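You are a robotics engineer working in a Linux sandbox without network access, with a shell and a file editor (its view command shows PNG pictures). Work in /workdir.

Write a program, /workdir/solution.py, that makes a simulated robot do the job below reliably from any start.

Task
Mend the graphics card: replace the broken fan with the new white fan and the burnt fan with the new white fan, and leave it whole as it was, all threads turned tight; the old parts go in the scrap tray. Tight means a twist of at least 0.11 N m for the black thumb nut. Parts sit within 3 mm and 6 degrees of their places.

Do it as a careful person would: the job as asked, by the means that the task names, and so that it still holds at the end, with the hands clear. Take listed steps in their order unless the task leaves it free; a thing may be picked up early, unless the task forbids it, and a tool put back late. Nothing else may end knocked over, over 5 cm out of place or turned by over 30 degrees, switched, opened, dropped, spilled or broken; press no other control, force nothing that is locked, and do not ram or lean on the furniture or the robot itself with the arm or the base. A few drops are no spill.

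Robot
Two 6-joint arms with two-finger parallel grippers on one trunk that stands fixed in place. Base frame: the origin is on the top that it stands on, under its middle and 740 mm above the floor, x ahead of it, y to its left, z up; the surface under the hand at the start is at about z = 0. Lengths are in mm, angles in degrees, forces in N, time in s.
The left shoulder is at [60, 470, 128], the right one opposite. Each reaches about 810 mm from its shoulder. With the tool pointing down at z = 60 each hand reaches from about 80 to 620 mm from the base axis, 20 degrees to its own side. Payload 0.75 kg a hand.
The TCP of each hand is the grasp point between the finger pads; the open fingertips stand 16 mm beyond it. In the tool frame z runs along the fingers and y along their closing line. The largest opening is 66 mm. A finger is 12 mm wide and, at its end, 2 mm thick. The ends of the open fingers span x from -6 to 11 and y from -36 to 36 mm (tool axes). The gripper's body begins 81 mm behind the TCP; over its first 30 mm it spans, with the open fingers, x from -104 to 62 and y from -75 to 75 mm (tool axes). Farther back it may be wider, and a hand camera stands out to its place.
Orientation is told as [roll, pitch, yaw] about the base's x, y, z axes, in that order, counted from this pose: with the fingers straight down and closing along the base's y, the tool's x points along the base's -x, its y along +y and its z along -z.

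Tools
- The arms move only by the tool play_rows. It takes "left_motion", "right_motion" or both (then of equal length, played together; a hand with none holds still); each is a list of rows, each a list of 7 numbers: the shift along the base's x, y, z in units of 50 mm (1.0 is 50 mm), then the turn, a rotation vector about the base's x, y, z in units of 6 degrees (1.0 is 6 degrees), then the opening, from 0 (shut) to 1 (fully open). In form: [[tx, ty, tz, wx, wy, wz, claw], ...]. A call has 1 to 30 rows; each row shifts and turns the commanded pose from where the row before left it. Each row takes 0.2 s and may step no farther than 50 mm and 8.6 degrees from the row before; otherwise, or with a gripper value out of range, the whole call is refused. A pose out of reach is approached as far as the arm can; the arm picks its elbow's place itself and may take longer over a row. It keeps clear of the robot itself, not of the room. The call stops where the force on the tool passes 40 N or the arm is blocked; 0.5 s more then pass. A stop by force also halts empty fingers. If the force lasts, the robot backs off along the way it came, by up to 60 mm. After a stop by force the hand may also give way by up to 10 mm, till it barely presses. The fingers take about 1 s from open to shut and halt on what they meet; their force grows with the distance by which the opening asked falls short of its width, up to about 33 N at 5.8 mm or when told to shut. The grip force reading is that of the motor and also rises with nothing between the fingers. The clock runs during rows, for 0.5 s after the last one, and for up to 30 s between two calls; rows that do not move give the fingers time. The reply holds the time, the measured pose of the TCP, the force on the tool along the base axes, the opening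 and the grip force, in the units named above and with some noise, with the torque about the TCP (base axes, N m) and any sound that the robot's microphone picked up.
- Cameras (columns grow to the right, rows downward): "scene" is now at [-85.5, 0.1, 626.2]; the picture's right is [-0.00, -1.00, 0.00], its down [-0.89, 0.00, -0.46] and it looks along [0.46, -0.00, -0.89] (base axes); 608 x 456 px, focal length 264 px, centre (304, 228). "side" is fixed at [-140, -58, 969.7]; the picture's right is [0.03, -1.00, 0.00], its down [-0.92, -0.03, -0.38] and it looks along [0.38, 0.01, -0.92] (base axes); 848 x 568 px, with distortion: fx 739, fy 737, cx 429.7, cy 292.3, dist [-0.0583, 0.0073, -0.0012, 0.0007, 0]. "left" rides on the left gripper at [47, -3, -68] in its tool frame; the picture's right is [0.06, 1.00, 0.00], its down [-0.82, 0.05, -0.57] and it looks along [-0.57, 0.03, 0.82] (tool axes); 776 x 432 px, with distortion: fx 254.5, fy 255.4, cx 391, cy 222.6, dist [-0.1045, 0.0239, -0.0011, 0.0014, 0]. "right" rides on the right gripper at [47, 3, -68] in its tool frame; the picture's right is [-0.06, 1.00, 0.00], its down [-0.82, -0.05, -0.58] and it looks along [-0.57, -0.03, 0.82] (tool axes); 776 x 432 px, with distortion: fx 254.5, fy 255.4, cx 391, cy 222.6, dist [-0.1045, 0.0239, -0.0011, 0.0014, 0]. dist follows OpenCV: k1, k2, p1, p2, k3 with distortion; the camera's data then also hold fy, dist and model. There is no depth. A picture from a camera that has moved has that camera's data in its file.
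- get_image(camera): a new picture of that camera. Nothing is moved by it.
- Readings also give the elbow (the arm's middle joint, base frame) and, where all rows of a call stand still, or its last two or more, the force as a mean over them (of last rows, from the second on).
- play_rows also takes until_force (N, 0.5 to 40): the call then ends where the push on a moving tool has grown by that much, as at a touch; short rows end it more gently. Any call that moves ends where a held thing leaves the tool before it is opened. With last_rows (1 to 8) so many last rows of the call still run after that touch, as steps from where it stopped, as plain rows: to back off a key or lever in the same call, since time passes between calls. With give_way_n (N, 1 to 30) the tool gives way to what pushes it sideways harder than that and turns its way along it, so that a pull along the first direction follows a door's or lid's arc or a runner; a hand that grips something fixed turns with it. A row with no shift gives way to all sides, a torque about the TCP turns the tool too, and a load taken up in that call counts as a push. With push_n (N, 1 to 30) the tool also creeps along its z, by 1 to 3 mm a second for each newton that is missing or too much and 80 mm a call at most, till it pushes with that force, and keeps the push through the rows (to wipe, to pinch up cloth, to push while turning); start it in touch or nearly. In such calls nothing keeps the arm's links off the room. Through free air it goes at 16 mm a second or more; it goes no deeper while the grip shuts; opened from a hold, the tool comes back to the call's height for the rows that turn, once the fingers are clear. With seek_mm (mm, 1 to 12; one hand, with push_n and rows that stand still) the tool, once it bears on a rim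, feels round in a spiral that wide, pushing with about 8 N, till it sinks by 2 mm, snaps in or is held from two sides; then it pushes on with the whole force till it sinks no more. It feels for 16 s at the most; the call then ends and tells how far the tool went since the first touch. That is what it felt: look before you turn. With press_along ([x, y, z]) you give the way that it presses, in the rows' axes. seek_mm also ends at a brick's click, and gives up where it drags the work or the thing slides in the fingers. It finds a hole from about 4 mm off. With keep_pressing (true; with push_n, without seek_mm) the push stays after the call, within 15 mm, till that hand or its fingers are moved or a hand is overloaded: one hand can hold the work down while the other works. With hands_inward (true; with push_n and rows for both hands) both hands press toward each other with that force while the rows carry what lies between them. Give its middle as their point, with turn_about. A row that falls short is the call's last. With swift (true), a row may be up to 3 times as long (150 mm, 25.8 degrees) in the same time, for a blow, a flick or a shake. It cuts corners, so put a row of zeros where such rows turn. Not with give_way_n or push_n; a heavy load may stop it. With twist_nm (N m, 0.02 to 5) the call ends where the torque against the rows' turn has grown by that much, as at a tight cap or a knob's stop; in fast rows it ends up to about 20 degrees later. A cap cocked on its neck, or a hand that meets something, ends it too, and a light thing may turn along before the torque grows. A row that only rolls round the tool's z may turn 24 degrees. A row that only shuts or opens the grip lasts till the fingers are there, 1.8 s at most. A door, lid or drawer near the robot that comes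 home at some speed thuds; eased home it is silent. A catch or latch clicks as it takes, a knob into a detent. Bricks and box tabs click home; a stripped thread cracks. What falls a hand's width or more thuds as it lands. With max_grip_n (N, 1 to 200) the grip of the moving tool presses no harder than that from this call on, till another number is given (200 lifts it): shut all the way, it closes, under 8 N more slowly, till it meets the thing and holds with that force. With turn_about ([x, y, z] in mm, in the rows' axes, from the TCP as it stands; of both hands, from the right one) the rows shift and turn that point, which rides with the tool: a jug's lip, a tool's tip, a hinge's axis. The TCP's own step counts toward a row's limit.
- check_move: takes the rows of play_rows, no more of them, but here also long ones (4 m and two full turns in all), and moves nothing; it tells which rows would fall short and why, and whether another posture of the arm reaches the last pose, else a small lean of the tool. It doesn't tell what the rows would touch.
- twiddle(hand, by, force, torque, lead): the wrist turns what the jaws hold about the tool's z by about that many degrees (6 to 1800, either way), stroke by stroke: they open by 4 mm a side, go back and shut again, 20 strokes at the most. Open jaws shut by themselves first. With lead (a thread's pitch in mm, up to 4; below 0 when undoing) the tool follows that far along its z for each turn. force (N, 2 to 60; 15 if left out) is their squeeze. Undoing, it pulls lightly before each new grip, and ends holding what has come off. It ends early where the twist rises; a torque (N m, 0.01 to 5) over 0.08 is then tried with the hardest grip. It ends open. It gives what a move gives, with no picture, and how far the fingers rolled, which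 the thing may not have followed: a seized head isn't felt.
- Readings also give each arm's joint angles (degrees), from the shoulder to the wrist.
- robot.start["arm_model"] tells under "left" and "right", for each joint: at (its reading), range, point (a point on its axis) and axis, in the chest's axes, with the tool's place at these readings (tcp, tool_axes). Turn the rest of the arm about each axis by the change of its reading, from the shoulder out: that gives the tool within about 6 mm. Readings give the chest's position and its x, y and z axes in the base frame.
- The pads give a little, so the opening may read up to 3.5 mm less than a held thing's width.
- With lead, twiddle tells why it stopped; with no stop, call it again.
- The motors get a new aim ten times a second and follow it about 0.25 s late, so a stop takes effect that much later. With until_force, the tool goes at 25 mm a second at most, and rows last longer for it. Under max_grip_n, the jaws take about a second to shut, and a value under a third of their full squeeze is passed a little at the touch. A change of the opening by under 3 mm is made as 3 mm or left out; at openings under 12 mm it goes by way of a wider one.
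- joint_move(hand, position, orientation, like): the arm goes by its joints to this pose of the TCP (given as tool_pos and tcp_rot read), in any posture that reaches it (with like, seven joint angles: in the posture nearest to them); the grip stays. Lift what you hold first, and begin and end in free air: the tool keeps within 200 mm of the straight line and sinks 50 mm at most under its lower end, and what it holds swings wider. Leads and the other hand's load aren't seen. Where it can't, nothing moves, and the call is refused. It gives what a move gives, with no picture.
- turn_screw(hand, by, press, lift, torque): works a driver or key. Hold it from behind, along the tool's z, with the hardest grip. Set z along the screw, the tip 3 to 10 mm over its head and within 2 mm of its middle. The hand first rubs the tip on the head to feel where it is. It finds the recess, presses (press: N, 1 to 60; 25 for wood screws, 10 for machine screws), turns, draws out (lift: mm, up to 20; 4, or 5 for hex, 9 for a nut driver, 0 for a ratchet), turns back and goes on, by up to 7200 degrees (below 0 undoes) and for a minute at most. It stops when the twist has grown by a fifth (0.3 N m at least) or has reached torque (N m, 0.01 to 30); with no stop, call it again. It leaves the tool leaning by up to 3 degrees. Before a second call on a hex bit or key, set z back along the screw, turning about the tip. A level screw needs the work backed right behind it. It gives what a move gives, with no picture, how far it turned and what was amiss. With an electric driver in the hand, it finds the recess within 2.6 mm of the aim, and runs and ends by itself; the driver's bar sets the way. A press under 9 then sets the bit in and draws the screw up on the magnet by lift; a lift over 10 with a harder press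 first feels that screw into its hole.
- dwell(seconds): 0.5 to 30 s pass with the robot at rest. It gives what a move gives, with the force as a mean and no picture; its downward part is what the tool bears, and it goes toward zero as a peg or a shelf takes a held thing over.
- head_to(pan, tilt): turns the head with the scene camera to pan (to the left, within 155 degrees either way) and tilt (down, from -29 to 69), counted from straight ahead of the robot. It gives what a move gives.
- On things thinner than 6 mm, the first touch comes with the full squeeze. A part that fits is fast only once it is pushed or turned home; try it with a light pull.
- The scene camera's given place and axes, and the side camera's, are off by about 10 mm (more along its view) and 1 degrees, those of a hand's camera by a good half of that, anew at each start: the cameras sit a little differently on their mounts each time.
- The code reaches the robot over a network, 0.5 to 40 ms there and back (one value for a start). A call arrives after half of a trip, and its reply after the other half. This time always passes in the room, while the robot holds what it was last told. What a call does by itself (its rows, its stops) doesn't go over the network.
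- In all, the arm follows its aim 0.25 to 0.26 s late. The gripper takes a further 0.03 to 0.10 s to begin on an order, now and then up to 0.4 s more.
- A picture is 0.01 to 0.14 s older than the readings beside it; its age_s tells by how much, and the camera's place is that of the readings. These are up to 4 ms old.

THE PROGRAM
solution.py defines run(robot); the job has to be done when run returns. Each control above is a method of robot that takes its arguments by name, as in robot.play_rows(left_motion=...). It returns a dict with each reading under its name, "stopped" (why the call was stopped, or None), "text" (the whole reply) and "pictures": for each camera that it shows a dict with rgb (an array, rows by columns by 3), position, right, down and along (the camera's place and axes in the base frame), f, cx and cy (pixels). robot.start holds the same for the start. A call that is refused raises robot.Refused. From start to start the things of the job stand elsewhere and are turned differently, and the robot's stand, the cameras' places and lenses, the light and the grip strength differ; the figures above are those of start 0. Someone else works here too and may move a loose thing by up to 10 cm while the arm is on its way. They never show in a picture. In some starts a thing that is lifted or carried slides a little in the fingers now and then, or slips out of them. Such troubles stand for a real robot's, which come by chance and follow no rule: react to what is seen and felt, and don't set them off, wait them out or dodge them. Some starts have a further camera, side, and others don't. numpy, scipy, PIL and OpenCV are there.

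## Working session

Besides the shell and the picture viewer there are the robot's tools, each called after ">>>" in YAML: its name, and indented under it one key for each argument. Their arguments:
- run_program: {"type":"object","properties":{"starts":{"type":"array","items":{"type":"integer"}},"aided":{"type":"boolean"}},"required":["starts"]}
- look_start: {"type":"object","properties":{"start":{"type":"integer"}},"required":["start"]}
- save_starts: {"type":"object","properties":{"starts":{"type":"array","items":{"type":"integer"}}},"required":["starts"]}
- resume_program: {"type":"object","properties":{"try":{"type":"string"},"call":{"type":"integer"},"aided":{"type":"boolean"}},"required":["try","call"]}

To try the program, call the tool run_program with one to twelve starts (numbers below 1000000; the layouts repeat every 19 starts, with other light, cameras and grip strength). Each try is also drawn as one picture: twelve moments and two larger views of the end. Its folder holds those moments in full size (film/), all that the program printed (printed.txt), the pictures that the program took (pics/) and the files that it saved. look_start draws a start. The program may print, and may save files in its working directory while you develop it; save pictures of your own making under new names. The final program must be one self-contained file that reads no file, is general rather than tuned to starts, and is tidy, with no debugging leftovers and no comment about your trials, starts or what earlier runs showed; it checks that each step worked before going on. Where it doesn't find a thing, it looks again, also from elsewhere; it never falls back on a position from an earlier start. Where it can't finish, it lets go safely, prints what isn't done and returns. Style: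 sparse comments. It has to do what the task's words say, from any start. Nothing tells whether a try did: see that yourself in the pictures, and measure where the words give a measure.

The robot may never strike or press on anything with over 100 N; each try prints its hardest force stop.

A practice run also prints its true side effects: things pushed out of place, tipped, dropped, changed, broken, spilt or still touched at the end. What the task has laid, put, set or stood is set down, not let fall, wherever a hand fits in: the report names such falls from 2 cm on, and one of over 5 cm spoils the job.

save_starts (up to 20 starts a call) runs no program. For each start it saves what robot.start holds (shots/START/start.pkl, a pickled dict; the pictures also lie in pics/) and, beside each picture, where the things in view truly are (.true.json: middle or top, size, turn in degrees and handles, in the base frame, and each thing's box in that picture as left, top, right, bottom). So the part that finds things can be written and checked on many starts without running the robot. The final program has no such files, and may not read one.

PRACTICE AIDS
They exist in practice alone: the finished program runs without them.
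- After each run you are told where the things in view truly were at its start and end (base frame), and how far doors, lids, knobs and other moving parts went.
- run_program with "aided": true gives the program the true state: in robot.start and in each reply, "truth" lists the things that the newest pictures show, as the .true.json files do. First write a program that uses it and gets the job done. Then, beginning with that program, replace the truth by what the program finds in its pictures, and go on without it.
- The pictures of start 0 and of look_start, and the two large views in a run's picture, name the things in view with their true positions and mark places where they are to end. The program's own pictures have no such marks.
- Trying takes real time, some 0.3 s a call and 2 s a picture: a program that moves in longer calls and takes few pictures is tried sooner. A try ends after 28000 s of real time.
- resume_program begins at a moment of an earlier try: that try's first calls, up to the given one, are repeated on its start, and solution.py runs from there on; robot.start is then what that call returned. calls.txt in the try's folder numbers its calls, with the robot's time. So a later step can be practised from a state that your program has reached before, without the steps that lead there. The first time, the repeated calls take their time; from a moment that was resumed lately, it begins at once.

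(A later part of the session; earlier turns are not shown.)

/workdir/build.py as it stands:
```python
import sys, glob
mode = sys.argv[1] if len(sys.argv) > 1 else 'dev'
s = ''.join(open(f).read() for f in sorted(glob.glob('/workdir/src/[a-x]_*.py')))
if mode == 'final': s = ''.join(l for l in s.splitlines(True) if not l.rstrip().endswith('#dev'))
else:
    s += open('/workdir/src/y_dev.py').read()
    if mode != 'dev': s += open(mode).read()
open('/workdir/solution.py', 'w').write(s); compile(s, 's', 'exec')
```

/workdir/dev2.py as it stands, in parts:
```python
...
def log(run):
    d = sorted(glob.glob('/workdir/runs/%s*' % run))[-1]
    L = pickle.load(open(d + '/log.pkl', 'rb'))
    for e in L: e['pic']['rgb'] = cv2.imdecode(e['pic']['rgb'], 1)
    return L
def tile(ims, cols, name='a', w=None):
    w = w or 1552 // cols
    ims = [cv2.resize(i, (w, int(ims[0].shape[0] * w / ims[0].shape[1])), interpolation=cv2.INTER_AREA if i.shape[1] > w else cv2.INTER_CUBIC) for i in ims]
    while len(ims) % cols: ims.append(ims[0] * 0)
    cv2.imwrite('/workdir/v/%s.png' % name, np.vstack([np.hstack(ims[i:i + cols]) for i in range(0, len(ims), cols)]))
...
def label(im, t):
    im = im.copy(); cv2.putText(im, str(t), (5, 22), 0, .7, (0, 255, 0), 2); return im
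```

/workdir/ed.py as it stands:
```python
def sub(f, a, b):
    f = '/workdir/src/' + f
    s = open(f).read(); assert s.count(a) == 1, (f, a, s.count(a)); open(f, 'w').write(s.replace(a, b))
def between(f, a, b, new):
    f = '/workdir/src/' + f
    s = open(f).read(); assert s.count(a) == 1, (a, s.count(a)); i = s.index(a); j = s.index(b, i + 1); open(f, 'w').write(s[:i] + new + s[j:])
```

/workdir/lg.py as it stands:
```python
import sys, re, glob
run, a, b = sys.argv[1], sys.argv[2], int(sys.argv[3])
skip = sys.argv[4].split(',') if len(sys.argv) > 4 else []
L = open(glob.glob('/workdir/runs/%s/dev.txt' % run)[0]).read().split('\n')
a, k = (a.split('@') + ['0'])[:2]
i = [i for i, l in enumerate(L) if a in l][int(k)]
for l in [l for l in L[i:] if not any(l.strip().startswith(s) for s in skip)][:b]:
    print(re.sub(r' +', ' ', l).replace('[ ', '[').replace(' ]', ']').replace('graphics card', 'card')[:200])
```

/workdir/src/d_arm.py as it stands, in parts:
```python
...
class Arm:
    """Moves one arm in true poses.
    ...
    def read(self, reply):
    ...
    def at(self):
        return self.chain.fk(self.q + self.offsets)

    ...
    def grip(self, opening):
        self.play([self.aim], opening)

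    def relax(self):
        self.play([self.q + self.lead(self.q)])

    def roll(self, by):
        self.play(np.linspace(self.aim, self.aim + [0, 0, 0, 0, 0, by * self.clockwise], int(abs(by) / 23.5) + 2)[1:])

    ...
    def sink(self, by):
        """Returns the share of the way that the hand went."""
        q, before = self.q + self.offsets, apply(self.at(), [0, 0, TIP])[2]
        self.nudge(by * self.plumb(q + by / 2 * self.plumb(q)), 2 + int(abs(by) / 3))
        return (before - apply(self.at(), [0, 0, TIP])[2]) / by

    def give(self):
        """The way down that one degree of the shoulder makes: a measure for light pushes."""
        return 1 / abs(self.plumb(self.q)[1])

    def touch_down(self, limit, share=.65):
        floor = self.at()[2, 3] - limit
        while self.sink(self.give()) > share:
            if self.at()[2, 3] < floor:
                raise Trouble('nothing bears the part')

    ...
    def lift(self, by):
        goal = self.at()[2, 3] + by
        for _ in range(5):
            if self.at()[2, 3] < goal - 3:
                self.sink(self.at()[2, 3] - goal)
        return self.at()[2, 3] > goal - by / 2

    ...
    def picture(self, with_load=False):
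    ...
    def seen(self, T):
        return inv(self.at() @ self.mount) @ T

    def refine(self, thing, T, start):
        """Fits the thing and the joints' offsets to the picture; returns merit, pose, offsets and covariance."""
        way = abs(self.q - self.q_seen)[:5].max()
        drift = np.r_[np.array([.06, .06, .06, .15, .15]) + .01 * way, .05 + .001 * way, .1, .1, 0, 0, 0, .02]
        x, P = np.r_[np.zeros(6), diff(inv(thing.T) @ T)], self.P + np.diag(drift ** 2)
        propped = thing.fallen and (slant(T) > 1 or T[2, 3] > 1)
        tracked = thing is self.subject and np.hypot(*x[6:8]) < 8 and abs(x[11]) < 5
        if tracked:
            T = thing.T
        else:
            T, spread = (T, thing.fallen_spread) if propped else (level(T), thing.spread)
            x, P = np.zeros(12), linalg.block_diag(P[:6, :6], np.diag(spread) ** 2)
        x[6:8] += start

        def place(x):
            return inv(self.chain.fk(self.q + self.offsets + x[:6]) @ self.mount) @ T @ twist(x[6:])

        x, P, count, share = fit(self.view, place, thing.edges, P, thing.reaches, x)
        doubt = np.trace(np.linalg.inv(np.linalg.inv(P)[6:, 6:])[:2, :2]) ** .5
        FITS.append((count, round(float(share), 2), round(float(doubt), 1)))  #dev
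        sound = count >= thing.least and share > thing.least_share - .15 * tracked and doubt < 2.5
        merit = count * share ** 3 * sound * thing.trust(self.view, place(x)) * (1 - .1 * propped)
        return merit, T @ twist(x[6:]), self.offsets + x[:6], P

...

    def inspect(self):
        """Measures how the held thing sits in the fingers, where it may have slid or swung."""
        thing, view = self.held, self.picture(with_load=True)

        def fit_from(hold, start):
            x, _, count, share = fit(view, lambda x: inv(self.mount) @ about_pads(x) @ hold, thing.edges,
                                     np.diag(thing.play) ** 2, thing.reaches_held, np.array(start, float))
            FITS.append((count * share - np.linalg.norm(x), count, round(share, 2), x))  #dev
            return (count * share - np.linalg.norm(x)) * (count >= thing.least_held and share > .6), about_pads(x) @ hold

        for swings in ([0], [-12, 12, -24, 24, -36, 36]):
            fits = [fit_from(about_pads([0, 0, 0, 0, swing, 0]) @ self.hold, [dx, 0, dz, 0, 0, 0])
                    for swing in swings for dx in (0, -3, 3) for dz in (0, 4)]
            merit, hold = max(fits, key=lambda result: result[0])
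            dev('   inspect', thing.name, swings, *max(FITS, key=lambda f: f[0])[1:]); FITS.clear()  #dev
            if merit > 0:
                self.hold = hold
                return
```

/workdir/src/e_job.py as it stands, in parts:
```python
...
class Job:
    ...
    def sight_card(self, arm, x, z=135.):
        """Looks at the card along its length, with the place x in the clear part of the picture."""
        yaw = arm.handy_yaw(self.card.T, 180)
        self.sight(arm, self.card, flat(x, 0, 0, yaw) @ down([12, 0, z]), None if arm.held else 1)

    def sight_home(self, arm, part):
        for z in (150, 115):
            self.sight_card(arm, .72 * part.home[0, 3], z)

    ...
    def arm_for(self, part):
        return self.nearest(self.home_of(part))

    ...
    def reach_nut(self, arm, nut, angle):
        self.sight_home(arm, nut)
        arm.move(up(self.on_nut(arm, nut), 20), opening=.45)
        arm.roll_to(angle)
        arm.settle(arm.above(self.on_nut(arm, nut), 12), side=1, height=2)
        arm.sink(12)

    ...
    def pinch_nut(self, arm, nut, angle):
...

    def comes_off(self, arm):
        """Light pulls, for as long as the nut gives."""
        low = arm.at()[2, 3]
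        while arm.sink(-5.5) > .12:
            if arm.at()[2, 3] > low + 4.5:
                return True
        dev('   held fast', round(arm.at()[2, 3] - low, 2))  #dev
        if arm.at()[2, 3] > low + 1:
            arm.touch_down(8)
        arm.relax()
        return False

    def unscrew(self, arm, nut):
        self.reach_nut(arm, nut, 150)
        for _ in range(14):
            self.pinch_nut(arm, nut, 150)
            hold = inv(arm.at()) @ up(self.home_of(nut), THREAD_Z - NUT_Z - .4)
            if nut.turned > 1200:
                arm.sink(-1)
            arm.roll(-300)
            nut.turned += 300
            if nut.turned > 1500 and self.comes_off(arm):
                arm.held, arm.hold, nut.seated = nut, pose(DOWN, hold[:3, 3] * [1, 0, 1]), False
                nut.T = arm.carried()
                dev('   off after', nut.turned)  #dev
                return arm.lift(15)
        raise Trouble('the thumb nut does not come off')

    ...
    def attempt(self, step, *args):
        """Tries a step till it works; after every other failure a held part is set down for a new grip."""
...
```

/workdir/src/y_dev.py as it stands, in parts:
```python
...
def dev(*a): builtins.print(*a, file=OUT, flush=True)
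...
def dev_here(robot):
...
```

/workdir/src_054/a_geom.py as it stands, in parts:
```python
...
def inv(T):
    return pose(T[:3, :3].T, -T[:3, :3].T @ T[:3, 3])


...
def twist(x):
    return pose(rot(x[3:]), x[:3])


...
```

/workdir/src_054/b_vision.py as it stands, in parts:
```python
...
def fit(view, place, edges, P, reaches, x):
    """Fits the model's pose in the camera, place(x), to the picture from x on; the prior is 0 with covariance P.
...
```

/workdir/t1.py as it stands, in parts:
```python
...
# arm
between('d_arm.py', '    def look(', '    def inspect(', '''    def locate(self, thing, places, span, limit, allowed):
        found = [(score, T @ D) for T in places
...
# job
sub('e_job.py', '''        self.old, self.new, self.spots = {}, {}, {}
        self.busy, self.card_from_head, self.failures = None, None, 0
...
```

```bash
cd /workdir; python3 lg.py 055_start27 'STEP take_off_nut' 50 call,settle | cut -c1-170; grep -h "off after" runs/055*/dev.txt | tr '\n' ' '; grep -h "held fast" runs/055*/dev.txt | awk '{print $3}' | tr '\n' ' '
```

```text
STEP take_off_nut thumb nut t 33.4
 look #12 left card [(0.92, [0.0, 0.0, 0.0, 0.0])] [(201, 1.0, 0.1)] off [0.1 0.1 0.3 -0.5 1. -2.] T [218.7 163.4 0. -80.9 0.]
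 look #13 left card [(0.86, [-2.0, -0.0, -0.0, 0.0])] [(199, 1.0, 0.1)] off [0.1 0.2 0.2 -0.5 1.1 -2.] T [218.5 163.4 0. -80.9 0.]
 follow 0.09
 follow -0.36
 follow 0.0
 follow -0.19
 follow 0.2
 follow -0.08
 follow 0.04
 follow -0.05
 follow 0.16
 follow 0.07
 follow -0.03
 off after 1800
 FORCE 120.3 [4.6, -12.5, -17.8]
 FORCE 131.5 [4.7, 6.3, 21.7]
 TEXT 132.4 stopped in row 2 (left hand): the force on the tool passed its limit at 43 N (the readings are from after the stop); the commanded pose is now the measured on
PRINT take_off_nut: stopped in row 2 (left hand): the force on the tool passed its limit at 43 N (the readings are from after the stop); the commanded pose is now the mea
 FORCE 133.8 [3.3, -4.1, -23.1]
STEP take_off_nut thumb nut t 134.6
 TEXT 135.7 stopped in row 3 (left hand): the force on the tool passed its limit at 43 N (the readings are from after the stop); the commanded pose is now the measured on
PRINT take_off_nut: stopped in row 3 (left hand): the force on the tool passed its limit at 43 N (the readings are from after the stop); the commanded pose is now the mea
 FORCE 137.3 [2.0, -4.0, -21.6]
 TEXT 139.3 stopped in row 3 (left hand): the force on the tool passed its limit at 42 N (the readings are from after the stop); the commanded pose is now the measured on
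STEP take_off_nut thumb nut t 139.3
 TEXT 140.3 stopped in row 2 (left hand): the force on the tool passed its limit at 48 N (the readings are from after the stop); the commanded pose is now the measured on
PRINT take_off_nut: stopped in row 2 (left hand): the force on the tool passed its limit at 48 N (the readings are from after the stop); the commanded pose is now the mea
 FORCE 141.9 [2.7, -3.9, -22.2]
STEP take_off_nut thumb nut t 142.7
 TEXT 143.9 stopped in row 3 (left hand): the force on the tool passed its limit at 48 N (the readings are from after the stop); the commanded pose is now the measured on
PRINT take_off_nut: stopped in row 3 (left hand): the force on the tool passed its limit at 48 N (the readings are from after the stop); the commanded pose is now the mea
 FORCE 145.4 [2.5, -3.3, -23.2]
 TEXT 147.4 stopped in row 3 (left hand): the force on the tool passed its limit at 48 N (the readings are from after the stop); the commanded pose is now the measured on
STEP take_off_nut thumb nut t 147.4
 TEXT 148.4 stopped in row 2 (left hand): the force on the tool passed its limit at 61 N (the readings are from after the stop); the commanded pose is now the measured on
PRINT take_off_nut: stopped in row 2 (left hand): the force on the tool passed its limit at 61 N (the readings are from after the stop); the commanded pose is now the mea
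 FORCE 150.0 [2.9, -5.1, -22.8]
STEP take_off_nut thumb nut t 150.8
 TEXT 152.0 stopped in row 3 (left hand): the force on the tool passed its limit at 55 N (the readings are from after the stop); the commanded pose is now the measured on
PRINT take_off_nut: the thumb nut slipped out of the fingers
STEP take_off_nut thumb nut t 155.3
 look #14 left thumb nut OVER [(1.16, [24.0, 58.0, 0.0, 106.0]), (0.99, [-22.0, -7.0, 66.0, 106.0])] [(28, 0.78, 0.3), (28, 0.78, 0.3)] off [0.2 0.2 0.3 -0.7 1.1 -2.] T [
 look #14 left thumb nut [(1.16, [24.0, 58.0, 0.0, 106.0]), (0.99, [-22.0, -7.0, 66.0, 106.0])] [(28, 0.78, 0.3), (28, 0.78, 0.3)] off [0.2 0.2 0.3 -0.7 1.1 -2.] T [-14.5
 look #15 left thumb nut [(0.99, [1.0, 0.0, 0.0, 0.0]), (0.62, [20.0, -35.0, 0.0, 0.0])] [(36, 1.0, 0.3), (36, 1.0, 0.3)] off [0.2 0.1 0.1 -0.7 1. -2.] T [-15.1 236.2 67.
 plan 0 left yaw -105 pitch 0 [0. 0.]
 plan 0 left yaw -105 pitch 0 [0. 0.]
 plan 0 left yaw -105 pitch 0 [0. 0.]
 plan 0 left yaw -105 pitch 0 [0. 0.]
 look #16 left thumb nut [(0.81, [1.0, 3.0, 0.0, 0.0])] [(34, 0.94, 0.3), (34, 0.94, 0.3)] off [0.2 0.3 0.1 -0.6 1. -1.9] T [-15.2 236.5 67.8 0. 0.]
   off after 2400    off after 2400    off after 1800    off after 2400    off after 2400    off after 2400    off after 2400    off after 2400    off after 2400    off after 2400    off after 2400    off after 2400    off after 2400    off after 2400    off after 2400 0.12 0.19 0.1 0.1 0.29 0.08 0.12 0.1 0.0 0.0 0.09 -0.02 0.0 0.01 -0.0 -0.0 -0.1 0.0 0.0 0.0 -0.01 -0.0 0.1 0.09 0.01 0.11 0.11 0.1 0.03 0.3 -0.01 0.1 0.1 0.1 -0.1 0.11 -0.0 0.01 0.1 0.1 -0.0 0.2 
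```

```bash
cd /workdir; for s in 26 29 31; do echo == $s; grep -B12 -m1 "PRINT fit_fan" runs/055_start$s/dev.txt | sed 's/  */ /g' | cut -c1-190; done; echo == 35;  grep -m4 -B7 "PRINT fit_fan" runs/055_start35/dev.txt | sed 's/  */ /g' | cut -c1-190 | head -30
```

```text
== 26
 over [-0.9 -1.78 3.8 -2.54 1.9 -0.85]
 over [-0.95 -1.78 3.82 -2.54 2. -0.75]
 over [-0.82 -1.56 3.33 -2.64 2. -0.85]
 over [-0.64 -2.04 3.04 -2.74 1.99 -1.05]
 over [-0.58 -1.93 2.94 -2.74 1.99 -0.85]
 over [-0.72 -1.99 2.96 -2.74 2.1 -0.44]
 over [-0.65 -1.83 2.8 -2.84 2.3 -0.74]
 over [-0.69 -1.73 2.8 -2.84 2.3 -0.84]
 over [-0.61 -1.95 2.71 -2.94 2.29 -0.94]
 over [-0.71 -2.09 2.63 -2.94 2.4 -0.74]
 inspect new fan [0] 33 0.82 [ 0.02 -0.02 -0.43 0.39 -2.4 -0.29]
 over [-0.21 -2.2 2.9 -3.33 0. -0.37]
PRINT fit_fan: the new fan does not go into its place
== 29
STEP fit_fan burnt t 414.1
 call 303
 candidates new fan [(0.93, [180.0, 370.0]), (0.85, [190.0, 198.0]), (0.82, [210.0, -120.0]), (0.79, [177.0, 138.0]), (0.42, [595.0, 495.0])]
 plan 4 left yaw 90 pitch 3 [0. 4.]
 look #45 left graphics card [(0.89, [3.0, -3.0, 0.0, -1.0])] [(34, 0.92, 0.3)] off [-0.4 -0.3 0.3 2.8 0.5 -1.1] T [ 163.8 119.8 0. -103.8 0. ]
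 look #46 left graphics card [(0.83, [0.0, -1.0, -0.0, 1.0]), (0.83, [0.0, 1.0, 0.0, -1.0])] [(34, 0.94, 0.2), (33, 0.92, 0.2)] off [-0.4 -0.4 0.4 2.8 0.6 -1.1] T [ 163.6 120.1 0. -103.8 0. 
 look #47 left new fan [(0.97, [-6.0, 18.0, 0.0, 15.0]), (0.49, [5.0, -22.0, 0.0, 15.0])] [(40, 1.0, 0.6), (22, 0.55, 1.0)] off [-0.4 -0.4 0.4 2.8 0.6 -1.1] T [ 196.5 361.6 4.1 -120.2 0. ]
 look #48 left new fan [(1.0, [0.0, 0.0, 0.0, 0.0])] [(40, 1.0, 0.4)] off [-0.4 -0.4 0.4 2.8 0.5 -1.1] T [ 196.4 361.5 4.1 -120.2 0. ]
 plan 15 left yaw 0 pitch 0 [3. 0.]
 look #49 left new fan [(1.0, [1.0, 0.0, 0.0, 0.0])] [(35, 0.88, 0.3)] off [-0.4 -0.4 0.4 2.8 0.5 -1.1] T [ 196.1 361.3 4.5 -120.1 0.1]
 FELL SHORT [ 0.11 0.19 1.77 0.39 -3.78 -0.76]
 settle 11 [-3.96 4.2 3.86 3.41 3.92 -0.45]
PRINT fit_fan: the hand does not get to its place
== 31
STEP fit_fan burnt t 436.1
 call 321
 candidates new fan [(1.04, [180.0, 275.0]), (0.89, [175.0, 102.0]), (0.88, [195.0, -220.0]), (0.86, [170.0, 37.0]), (0.65, [762.0, 535.0])]
 plan 1 left yaw 90 pitch 0 [0. 3.]
 NOT SEEN look #45 left graphics card [(0.81, [3.0, 3.0, 0.0, -1.0])] [(29, 0.91, 0.2)]
 candidates graphics card [(0.93, [153.0, 32.0]), (0.35, [290.0, 146.0]), (0.31, [37.0, -76.0])]
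 look #47 left graphics card [(0.61, [6.0, 3.0, 0.0, 0.0])] [(42, 0.95, 0.2)] off [-0.4 0.3 -0.6 2.9 0.1 -0.3] T [155.5 25.1 0. -94.5 0. ]
 look #48 left graphics card [(0.87, [0.0, 1.0, 0.0, -1.0])] [(35, 0.97, 0.2)] off [-0.4 0.2 -0.6 2.8 0. -0.3] T [155.7 25. 0. -94.5 0. ]
 look #49 left new fan [(0.81, [10.0, 18.0, 0.0, -45.0]), (0.47, [38.0, -11.0, 0.0, -45.0])] [(40, 1.0, 0.5), (20, 0.5, 0.7)] off [-0.4 0.2 -0.4 2.9 -0. -0.3] T [185.4 256.6 4.8 178.7 0.2]
 look #50 left new fan [(1.0, [0.0, 0.0, 0.0, 0.0])] [(40, 1.0, 0.3)] off [-0.4 0.2 -0.4 2.9 -0. -0.3] T [185.3 256.8 4.7 178.8 0.2]
 plan 3 left yaw 0 pitch 0 [3. 0.]
 NOT SEEN look #51 left new fan [] []
PRINT fit_fan: the new fan is not to be seen
== 35
 candidates graphics card [(0.81, [250.0, -77.0]), (0.51, [376.0, -137.0])]
 NOT SEEN look #50 left graphics card [(0.89, [8.0, -4.0, 0.0, -1.0])] [(28, 0.88, 0.2)]
 candidates graphics card [(0.99, [233.0, -70.0]), (0.65, [376.0, -141.0]), (0.59, [370.0, 35.0])]
 look #52 left graphics card [(0.89, [16.0, 12.0, 0.0, 1.0])] [(30, 0.94, 0.3)] off [ 0.2 0.3 -0.4 -1.3 -0.4 1.3] T [245.8 -85.8 0. -88.2 0. ]
 NOT SEEN look #53 left graphics card [(0.86, [0.0, -1.0, 0.0, 1.0])] [(25, 0.78, 0.2)]
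 NOT SEEN look #54 left graphics card [] []
 NOT SEEN look #55 left graphics card [(0.89, [17.0, -2.0, 0.0, 1.0])] [(28, 0.88, 0.2)]
PRINT fit_fan: the graphics card is not to be seen
--
 candidates graphics card [(0.8, [250.0, -77.0]), (0.46, [377.0, -173.0])]
 candidates graphics card [(0.99, [229.0, -62.0]), (0.66, [371.0, -134.0]), (0.66, [370.0, 43.0])]
 look #60 left graphics card [(0.78, [25.0, 14.0, 0.0, -1.0])] [(31, 0.97, 0.3)] off [ 0.2 0.3 -0.3 -1.3 -0.4 1.3] T [245.6 -85.1 0. -88.1 0. ]
 NOT SEEN look #61 left graphics card [] []
 NOT SEEN look #62 left graphics card [] []
 look #63 left graphics card [(0.89, [15.0, -8.0, 0.0, 1.0])] [(35, 0.97, 0.3)] off [ 0.2 0.2 -0.4 -1.3 -0.3 1.3] T [245.2 -84.9 -0. -88. 0. ]
 NOT SEEN look #64 left graphics card [] []
PRINT fit_fan: the graphics card is not to be seen
--
 NOT SEEN look #71 left graphics card [(0.89, [8.0, 0.0, 0.0, -1.0])] [(27, 0.84, 0.2)]
 candidates graphics card [(0.99, [241.0, -73.0]), (0.61, [375.0, -149.0]), (0.41, [369.0, 27.0])]
 look #73 left graphics card [(0.88, [11.0, 5.0, 0.0, 1.0])] [(30, 0.94, 0.2)] off [ 0.2 0.2 -0.3 -1.3 -0.3 1.3] T [245.8 -85. -0. -88.1 0. ]
 NOT SEEN look #74 left graphics card [(0.89, [0.0, -1.0, -0.0, 1.0])] [(24, 0.75, 0.2)]
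 NOT SEEN look #75 left graphics card [(0.89, [-2.0, 14.0, 0.0, -1.0])] [(25, 0.78, 0.2)]
 look #76 left graphics card [(0.86, [14.0, -12.0, 0.0, 1.0])] [(34, 0.94, 0.2)] off [ 0.2 0.2 -0.3 -1.4 -0.4 1.3] T [245.6 -85.5 0. -88. 0. ]
 NOT SEEN look #77 left graphics card [(0.86, [-1.0, -1.0, 0.0, 1.0])] [(24, 0.75, 0.2)]
PRINT fit_fan: the graphics card is not to be seen
--
 candidates graphics card [(0.82, [245.0, -77.0]), (0.41, [375.0, -137.0]), (0.3, [113.0, 35.0])]
 NOT SEEN look #81 left graphics card [(0.89, [8.0, 0.0, 0.0, -1.0])] [(29, 0.91, 0.3)]
 candidates graphics card [(0.82, [241.0, -89.0]), (0.61, [375.0, -149.0])]
```

```bash
cd /workdir; cat > t9.py <<'E'
exec(open('/workdir/dev2.py').read())
ims=[]
for r,idx in (('055_start29',[49]),('055_start31',[45,51]),('055_start35',[50,53,74])):
    L=log(r)
    ims+=[label(L[i]['pic']['rgb'][...,::-1],r[-2:]+' #%d'%i) for i in idx]
tile(ims,2)
E
python3 t9.py; grep -B24 -m1 "PRINT fit_fan" runs/055_start26/dev.txt | sed 's/  */ /g' | cut -c1-190 | head -13;  grep -A22 -m1 "PRINT fit_fan" runs/055_start26/dev.txt | sed 's/  */ /g' | cut -c1-190
```

```text
 inspect new fan [0] 33 0.82 [ 0.7 0.06 3.67 -0.04 -0.37 -0.02]
 settle 1 [ 0.2 0.2 -0.07 -0.44 0.21 0.24]
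 over [-1.14 -0.85 8.36 -1.52 1.03 0.23]
 over [-1.2 -0.98 8.16 -1.51 1.03 0.23]
 over [-1.73 -1.51 6.57 -1.92 1.42 0.24]
 over [-1.69 -1.59 6.47 -1.92 1.42 0.14]
 over [-1.37 -2.54 5.19 -2.02 1.52 0.04]
 over [-1.27 -2.52 5. -2.13 1.51 -0.26]
 over [-1.18 -2.48 4.9 -2.13 1.51 -0.26]
 over [-1.1 -2.4 4.85 -2.33 1.71 -0.26]
 over [-1.01 -2.36 4.75 -2.33 1.71 -0.25]
 over [-0.78 -2.1 4.35 -2.33 1.7 -0.85]
 over [-0.9 -1.78 3.8 -2.54 1.9 -0.85]
PRINT fit_fan: the new fan does not go into its place
STEP fit_fan broken t 386.3
 call 290
 inspect new fan [0] 33 0.82 [ 0.03 0.01 -0.02 0.19 -0.14 -0.03]
 settle 8 [-0.36 0.1 -0.4 0.29 -0.03 0.22]
 over [-0.94 -1.34 8.09 -1.59 1.79 0.22]
 over [-1.38 -0.54 7.98 -1.39 1.89 0.01]
 over [-1.2 -0.46 7.68 -1.39 1.89 0.01]
 over [-2.03 -1.03 4.9 -1.89 2.28 -0.16]
 over [-1.9 -1.08 4.8 -1.89 2.28 -0.16]
 over [-1.71 -1.05 4.61 -1.99 2.28 -0.15]
 over [-0.74 -0.27 3.45 -1.79 2.08 -0.16]
 over [-0.68 0.27 1.98 -1.89 2.18 -0.15]
 over [-0.5 0.34 1.88 -1.89 2.18 -0.15]
 over [-0.64 0.57 0.8 -1.99 2.28 -0.05]
 over [-0.59 0.61 0.72 -1.99 2.39 0.05]
 inspect new fan [0] 34 0.85 [ 0.13 -0. -0.31 -0.03 -2.33 0.17]
 over [-0.23 0.62 0.87 -1.99 0.05 -0.1 ]
 look #39 left graphics card [(0.94, [1.0, 0.0, -0.0, 0.0])] [(106, 0.98, 0.1)] off [ 0.2 0. -0.2 0.4 2.4 -1.4] T [ 169.8 145.3 -0. -112.4 0. ]
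 NOT SEEN look #40 left new fan OVER [(0.81, [-3.0, -0.0, 0.0, 0.0]), (0.75, [-2.0, 0.0, 12.0, 0.0])] [(50, 0.46, 0.2), (50, 0.46, 0.2)]
 look #40 left new fan [(1.0, [0.0, 0.0, 0.0, 0.0]), (0.71, [-41.0, 0.0, 0.0, 0.0])] [(40, 1.0, 0.5), (20, 0.8, 2.0)] off [ 0.2 0. -0.2 0.4 2.4 -1.4] T [ 192.1 198.7 47.6 -112.4 0.1]
 fan miss True [ 0.08 0.32 -0.38 -0.03 -0.1 -0.03]
STEP scrap_fan burnt t 408.9
```

View /workdir/v/a.png

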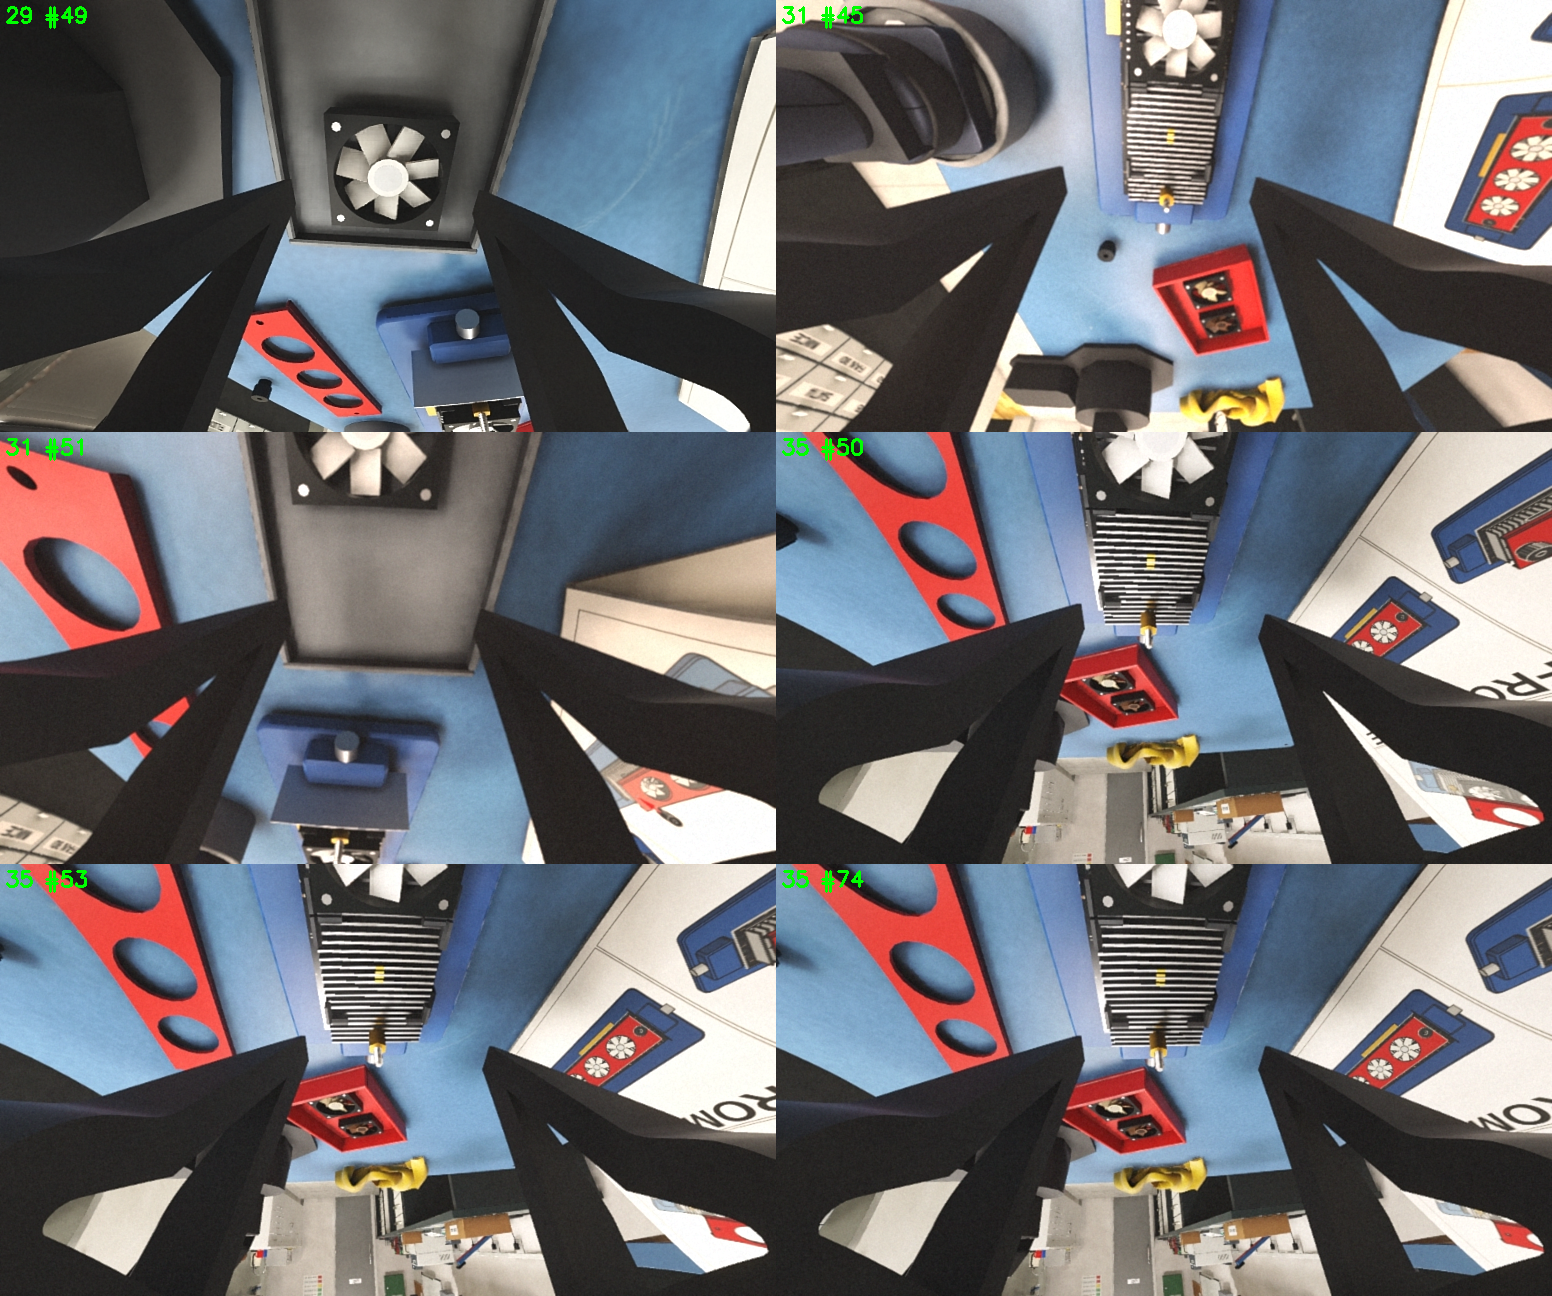

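```bash
cd /workdir; cat > e1.py <<'E'
exec(open('/workdir/ed.py').read())
sub('d_arm.py', "sound = count >= thing.least and", "sound = count >= thing.least * (1 - .3 * tracked) and")
sub('e_job.py', """        for z in (150, 115):
            self.sight_card(arm, .72 * part.home[0, 3], z)""", """        for share, z in ((.2, 150), (.72, 115)):
            self.sight_card(arm, share * part.home[0, 3], z)""")
between('e_job.py', "    def comes_off(self, arm):", "    def unscrew", '''    def comes_off(self, arm):
        """Light pulls, for as long as the nut gives; the camera tells that the card stays behind."""
        low, gap = arm.at()[2, 3], arm.height_above(self.card)
        while (share := arm.sink(-min(5.5, .8 * arm.give()))) > .12 and arm.at()[2, 3] < low + 4.5:
            dev('   pull', round(share, 2), round(arm.give(), 1), round(arm.borne))  #dev
            continue
        dev('   pulled', round(share, 2), round(arm.give(), 1), round(arm.borne), round(arm.at()[2, 3] - low, 2), round(arm.height_above(self.card) - gap, 2))  #dev
        if arm.at()[2, 3] > low + 4.5 and arm.height_above(self.card) > gap + 2.2:
            return True
        if arm.at()[2, 3] > low + 1:
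            arm.touch_down(12)
        arm.relax()
        return False

''')
sub('e_job.py', "if nut.turned > 1500 and self.comes_off(arm):", "if nut.turned > 1900 and self.comes_off(arm):")
sub('d_arm.py', '''    def inspect(self):''', '''    def height_above(self, thing):
        """The tool's height in a thing's frame, by the camera alone."""
        X = self.seen(thing.T)
        x, _, count, share = fit(self.picture(), lambda x: X @ twist(x), thing.edges, np.diag([3, 3, 6, 1, 1, 1]) ** 2, thing.reaches, np.zeros(6))
        dev('   height fit', count, round(share, 2), x)  #dev
        return inv(self.mount @ X @ twist(x))[2, 3]

    def inspect(self):''')
E
python3 e1.py; python3 build.py; grep -B1 -A1 "STEP take_off_nut" runs/055_start27/dev.txt | head -5
```

```text
   spot thumb nut left 44 [  0. 148.] 80
STEP take_off_nut thumb nut t 33.4
   call 31
--
   FORCE 133.8 [3.3, -4.1, -23.1]
```

```bash
cd /workdir; cat > e1.py <<'E'
exec(open('/workdir/ed.py').read())
between('e_job.py', "        while (share := ", "        if arm.at()[2, 3] > low + 4.5 and arm.height", '''        for _ in range(8):
            share = arm.sink(-min(5.5, .8 * arm.give()))
            dev('   pull', round(share, 2), round(arm.give(), 1), round(arm.borne))  #dev
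            if share < .12 or arm.at()[2, 3] > low + 4.5:
                break
        dev('   pulled', round(arm.at()[2, 3] - low, 2), round(arm.height_above(self.card) - gap, 2))  #dev
''')
E
python3 e1.py; cat > exp_n.py <<'E'

def main(robot):
    job = dev_here(robot); nut = job.card.nuts[0]; arm = job.arm_for(nut)
    job.reach_nut(arm, nut, 150); job.pinch_nut(arm, nut, 150); arm.roll(-300); nut.turned = 300
    dev('RESULT normal', job.comes_off(arm))
    real = Arm.sink
    for k in range(2):
        Arm.sink = lambda a, by: real(a, -6.5 if by < 0 else by)
        dev('RESULT hard', job.comes_off(arm))
        Arm.sink = real
        job.pinch_nut(arm, nut, 150); arm.roll(-150); nut.turned += 150
    arm.relax(); arm.grip(.45); arm.lift(20)
    job.attempt(job.take_off_nut, nut); job.attempt(job.put_on_nut, nut); job.attempt(job.leave)
E
python3 build.py exp_n.py
```

```text
(no output)
```

>>> resume_program:
  try: "055_start27"
  call: 31
  aided: true

```text
start 27: the program ran to its end; ended at 351 s after 264 calls; force stops 0; side effects: none; picture: runs/056_start27/film.png
truly, at the start (base frame, mm): clamped graphics card middle [223.0, 162.0, 36.0], turned -81.0 degrees; white fan middle [239.0, 488.0, 10.0], turned -27.0 degrees; white fan middle [223.0, 162.0, 54.0], turned -81.0 degrees; white fan middle [226.0, 404.0, 10.0], turned -90.0 degrees; red shroud middle [223.0, 162.0, 59.0], turned -81.0 degrees; black thumb nut middle [208.0, 260.0, 72.0], turned -81.0 degrees; black thumb nut middle [238.0, 64.0, 72.0], turned -81.0 degrees; broken fan middle [214.0, 219.0, 54.0], turned -81.0 degrees; burnt fan middle [232.0, 105.0, 54.0], turned -81.0 degrees; vga scrap top [249.0, -144.0, 4.0], turned -79.0 degrees;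 yellow cloth middle [293.0, -487.0, 18.0], its own corners [[178.0, -502.0, 2.0], [280.0, -482.0, 1.0], [345.0, -409.0, 6.0], [255.0, -539.0, 2.0]], 22% lying open; spares tray middle [226.0, 446.0, 6.0], turned -90.0 degrees; graphics card leaflet middle [488.0, 141.0, 133.0], turned -102.0 degrees; scrap tray middle [249.0, -144.0, 14.0], turned -79.0 degrees; orange staff t-shirt middle [327.0, 797.0, 48.0], its own corners (two of the hem, then the upper outer ends) [[336.0, 703.0, 8.0], [308.0, 807.0, 6.0], [457.0, 717.0, 16.0], [268.0, 728.0, 5.0]], the middle of its top edge [360.0, 908.0, 8.0], 12% lying open
truly, at the end (base frame, mm): clamped graphics card middle [220.0, 163.0, 36.0], turned -80.0 degrees; white fan middle [239.0, 488.0, 10.0], turned -27.0 degrees; white fan middle [220.0, 163.0, 54.0], turned -80.0 degrees; white fan middle [226.0, 404.0, 10.0], turned -90.0 degrees; red shroud middle [220.0, 163.0, 59.0], turned -80.0 degrees; black thumb nut middle [203.0, 260.0, 72.0], turned -22.0 degrees; black thumb nut middle [237.0, 65.0, 72.0], turned -80.0 degrees; broken fan middle [210.0, 220.0, 54.0], turned -80.0 degrees; burnt fan middle [230.0, 106.0, 54.0], turned -80.0 degrees; vga scrap top [249.0, -144.0, 4.0], turned -79.0 degrees; yellow cloth middle [293.0, -487.0, 18.0], its own corners [[178.0, -502.0, 2.0], [280.0, -482.0, 1.0], [345.0, -409.0, 6.0], [255.0, -539.0, 2.0]], 22% lying open; spares tray middle [226.0, 446.0, 6.0], turned -90.0 degrees; graphics card leaflet middle [488.0, 141.0, 133.0], turned -102.0 degrees; scrap tray middle [249.0, -144.0, 14.0], turned -79.0 degrees; orange staff t-shirt middle [327.0, 797.0, 48.0], its own corners (two of the hem, then the upper outer ends) [[336.0, 703.0, 8.0], [308.0, 807.0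, 6.0], [457.0, 717.0, 16.0], [268.0, 728.0, 5.0]], the middle of its top edge [360.0, 908.0, 8.0], 12% lying open; wash basket middle [350.0, 805.0, 35.0], turned -90.0 degrees
```

```bash
cd /workdir; grep -E "pull|RESULT|height fit|PRINT|FORCE|off after|Error|twist" runs/056*/dev.txt | cut -c1-120
```

```text
   height fit 42 1.0 [-0.   -0.08 -0.22  0.01  0.18  0.04]
   pull 0.06 4.5 -12
   height fit 42 1.0 [-0.   -0.06 -0.11  0.01  0.22  0.09]
   pulled 0.2 0.04
RESULT normal False
   height fit 42 1.0 [-0.   -0.08 -0.2   0.01  0.2   0.08]
   pull 0.06 4.5 -18
   height fit 42 1.0 [ 0.   -0.27 -0.04  0.03  0.33  0.14]
   pulled 0.4 0.0
RESULT hard False
   height fit 53 0.95 [-0.49  0.19 -0.36 -0.08  0.11  0.19]
   pull 0.16 4.5 -17
   pull 0.18 4.4 -18
   pull 0.24 4.4 -18
   pull 0.09 4.4 -17
   height fit 59 0.95 [-1.56 -2.17  2.19  0.2   0.77  1.17]
   pulled 4.35 0.66
RESULT hard False
   height fit 43 1.0 [-0.    0.03 -0.5  -0.    0.28  0.02]
   pull 0.03 4.5 -12
   height fit 42 1.0 [-0.    0.16 -0.45 -0.02  0.28  0.16]
   pulled 0.1 0.04
   height fit 43 1.0 [-0.   -0.22 -0.58  0.02  0.28 -0.  ]
   pull 0.72 4.4 -3
   pull 0.89 4.4 -2
   height fit 46 1.0 [-0.59 -0.18 -0.71 -0.    0.34  0.08]
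   pulled 5.72 5.74
   height fit 46 1.0 [-0.56 -0.2  -0.72  0.    0.34  0.07]
   off after 2400
   height fit 71 0.9 [ 0.53 -0.25 -0.49 -0.19 -0.04  0.1 ]
   pull 0.06 4.5 -12
   height fit 72 0.92 [ 0.54 -0.26 -0.27 -0.44 -0.1   0.22]
   pulled 0.2 0.1
   twist 2030 0.07 0.09
   twist 2110 0.07 0.09
   twist 2180 0.19 0.09
   twist 2184 0.17 0.09
   twist 2188 0.27 0.09
```

```bash
cd /workdir; python3 build.py
```

```text
(no output)
```

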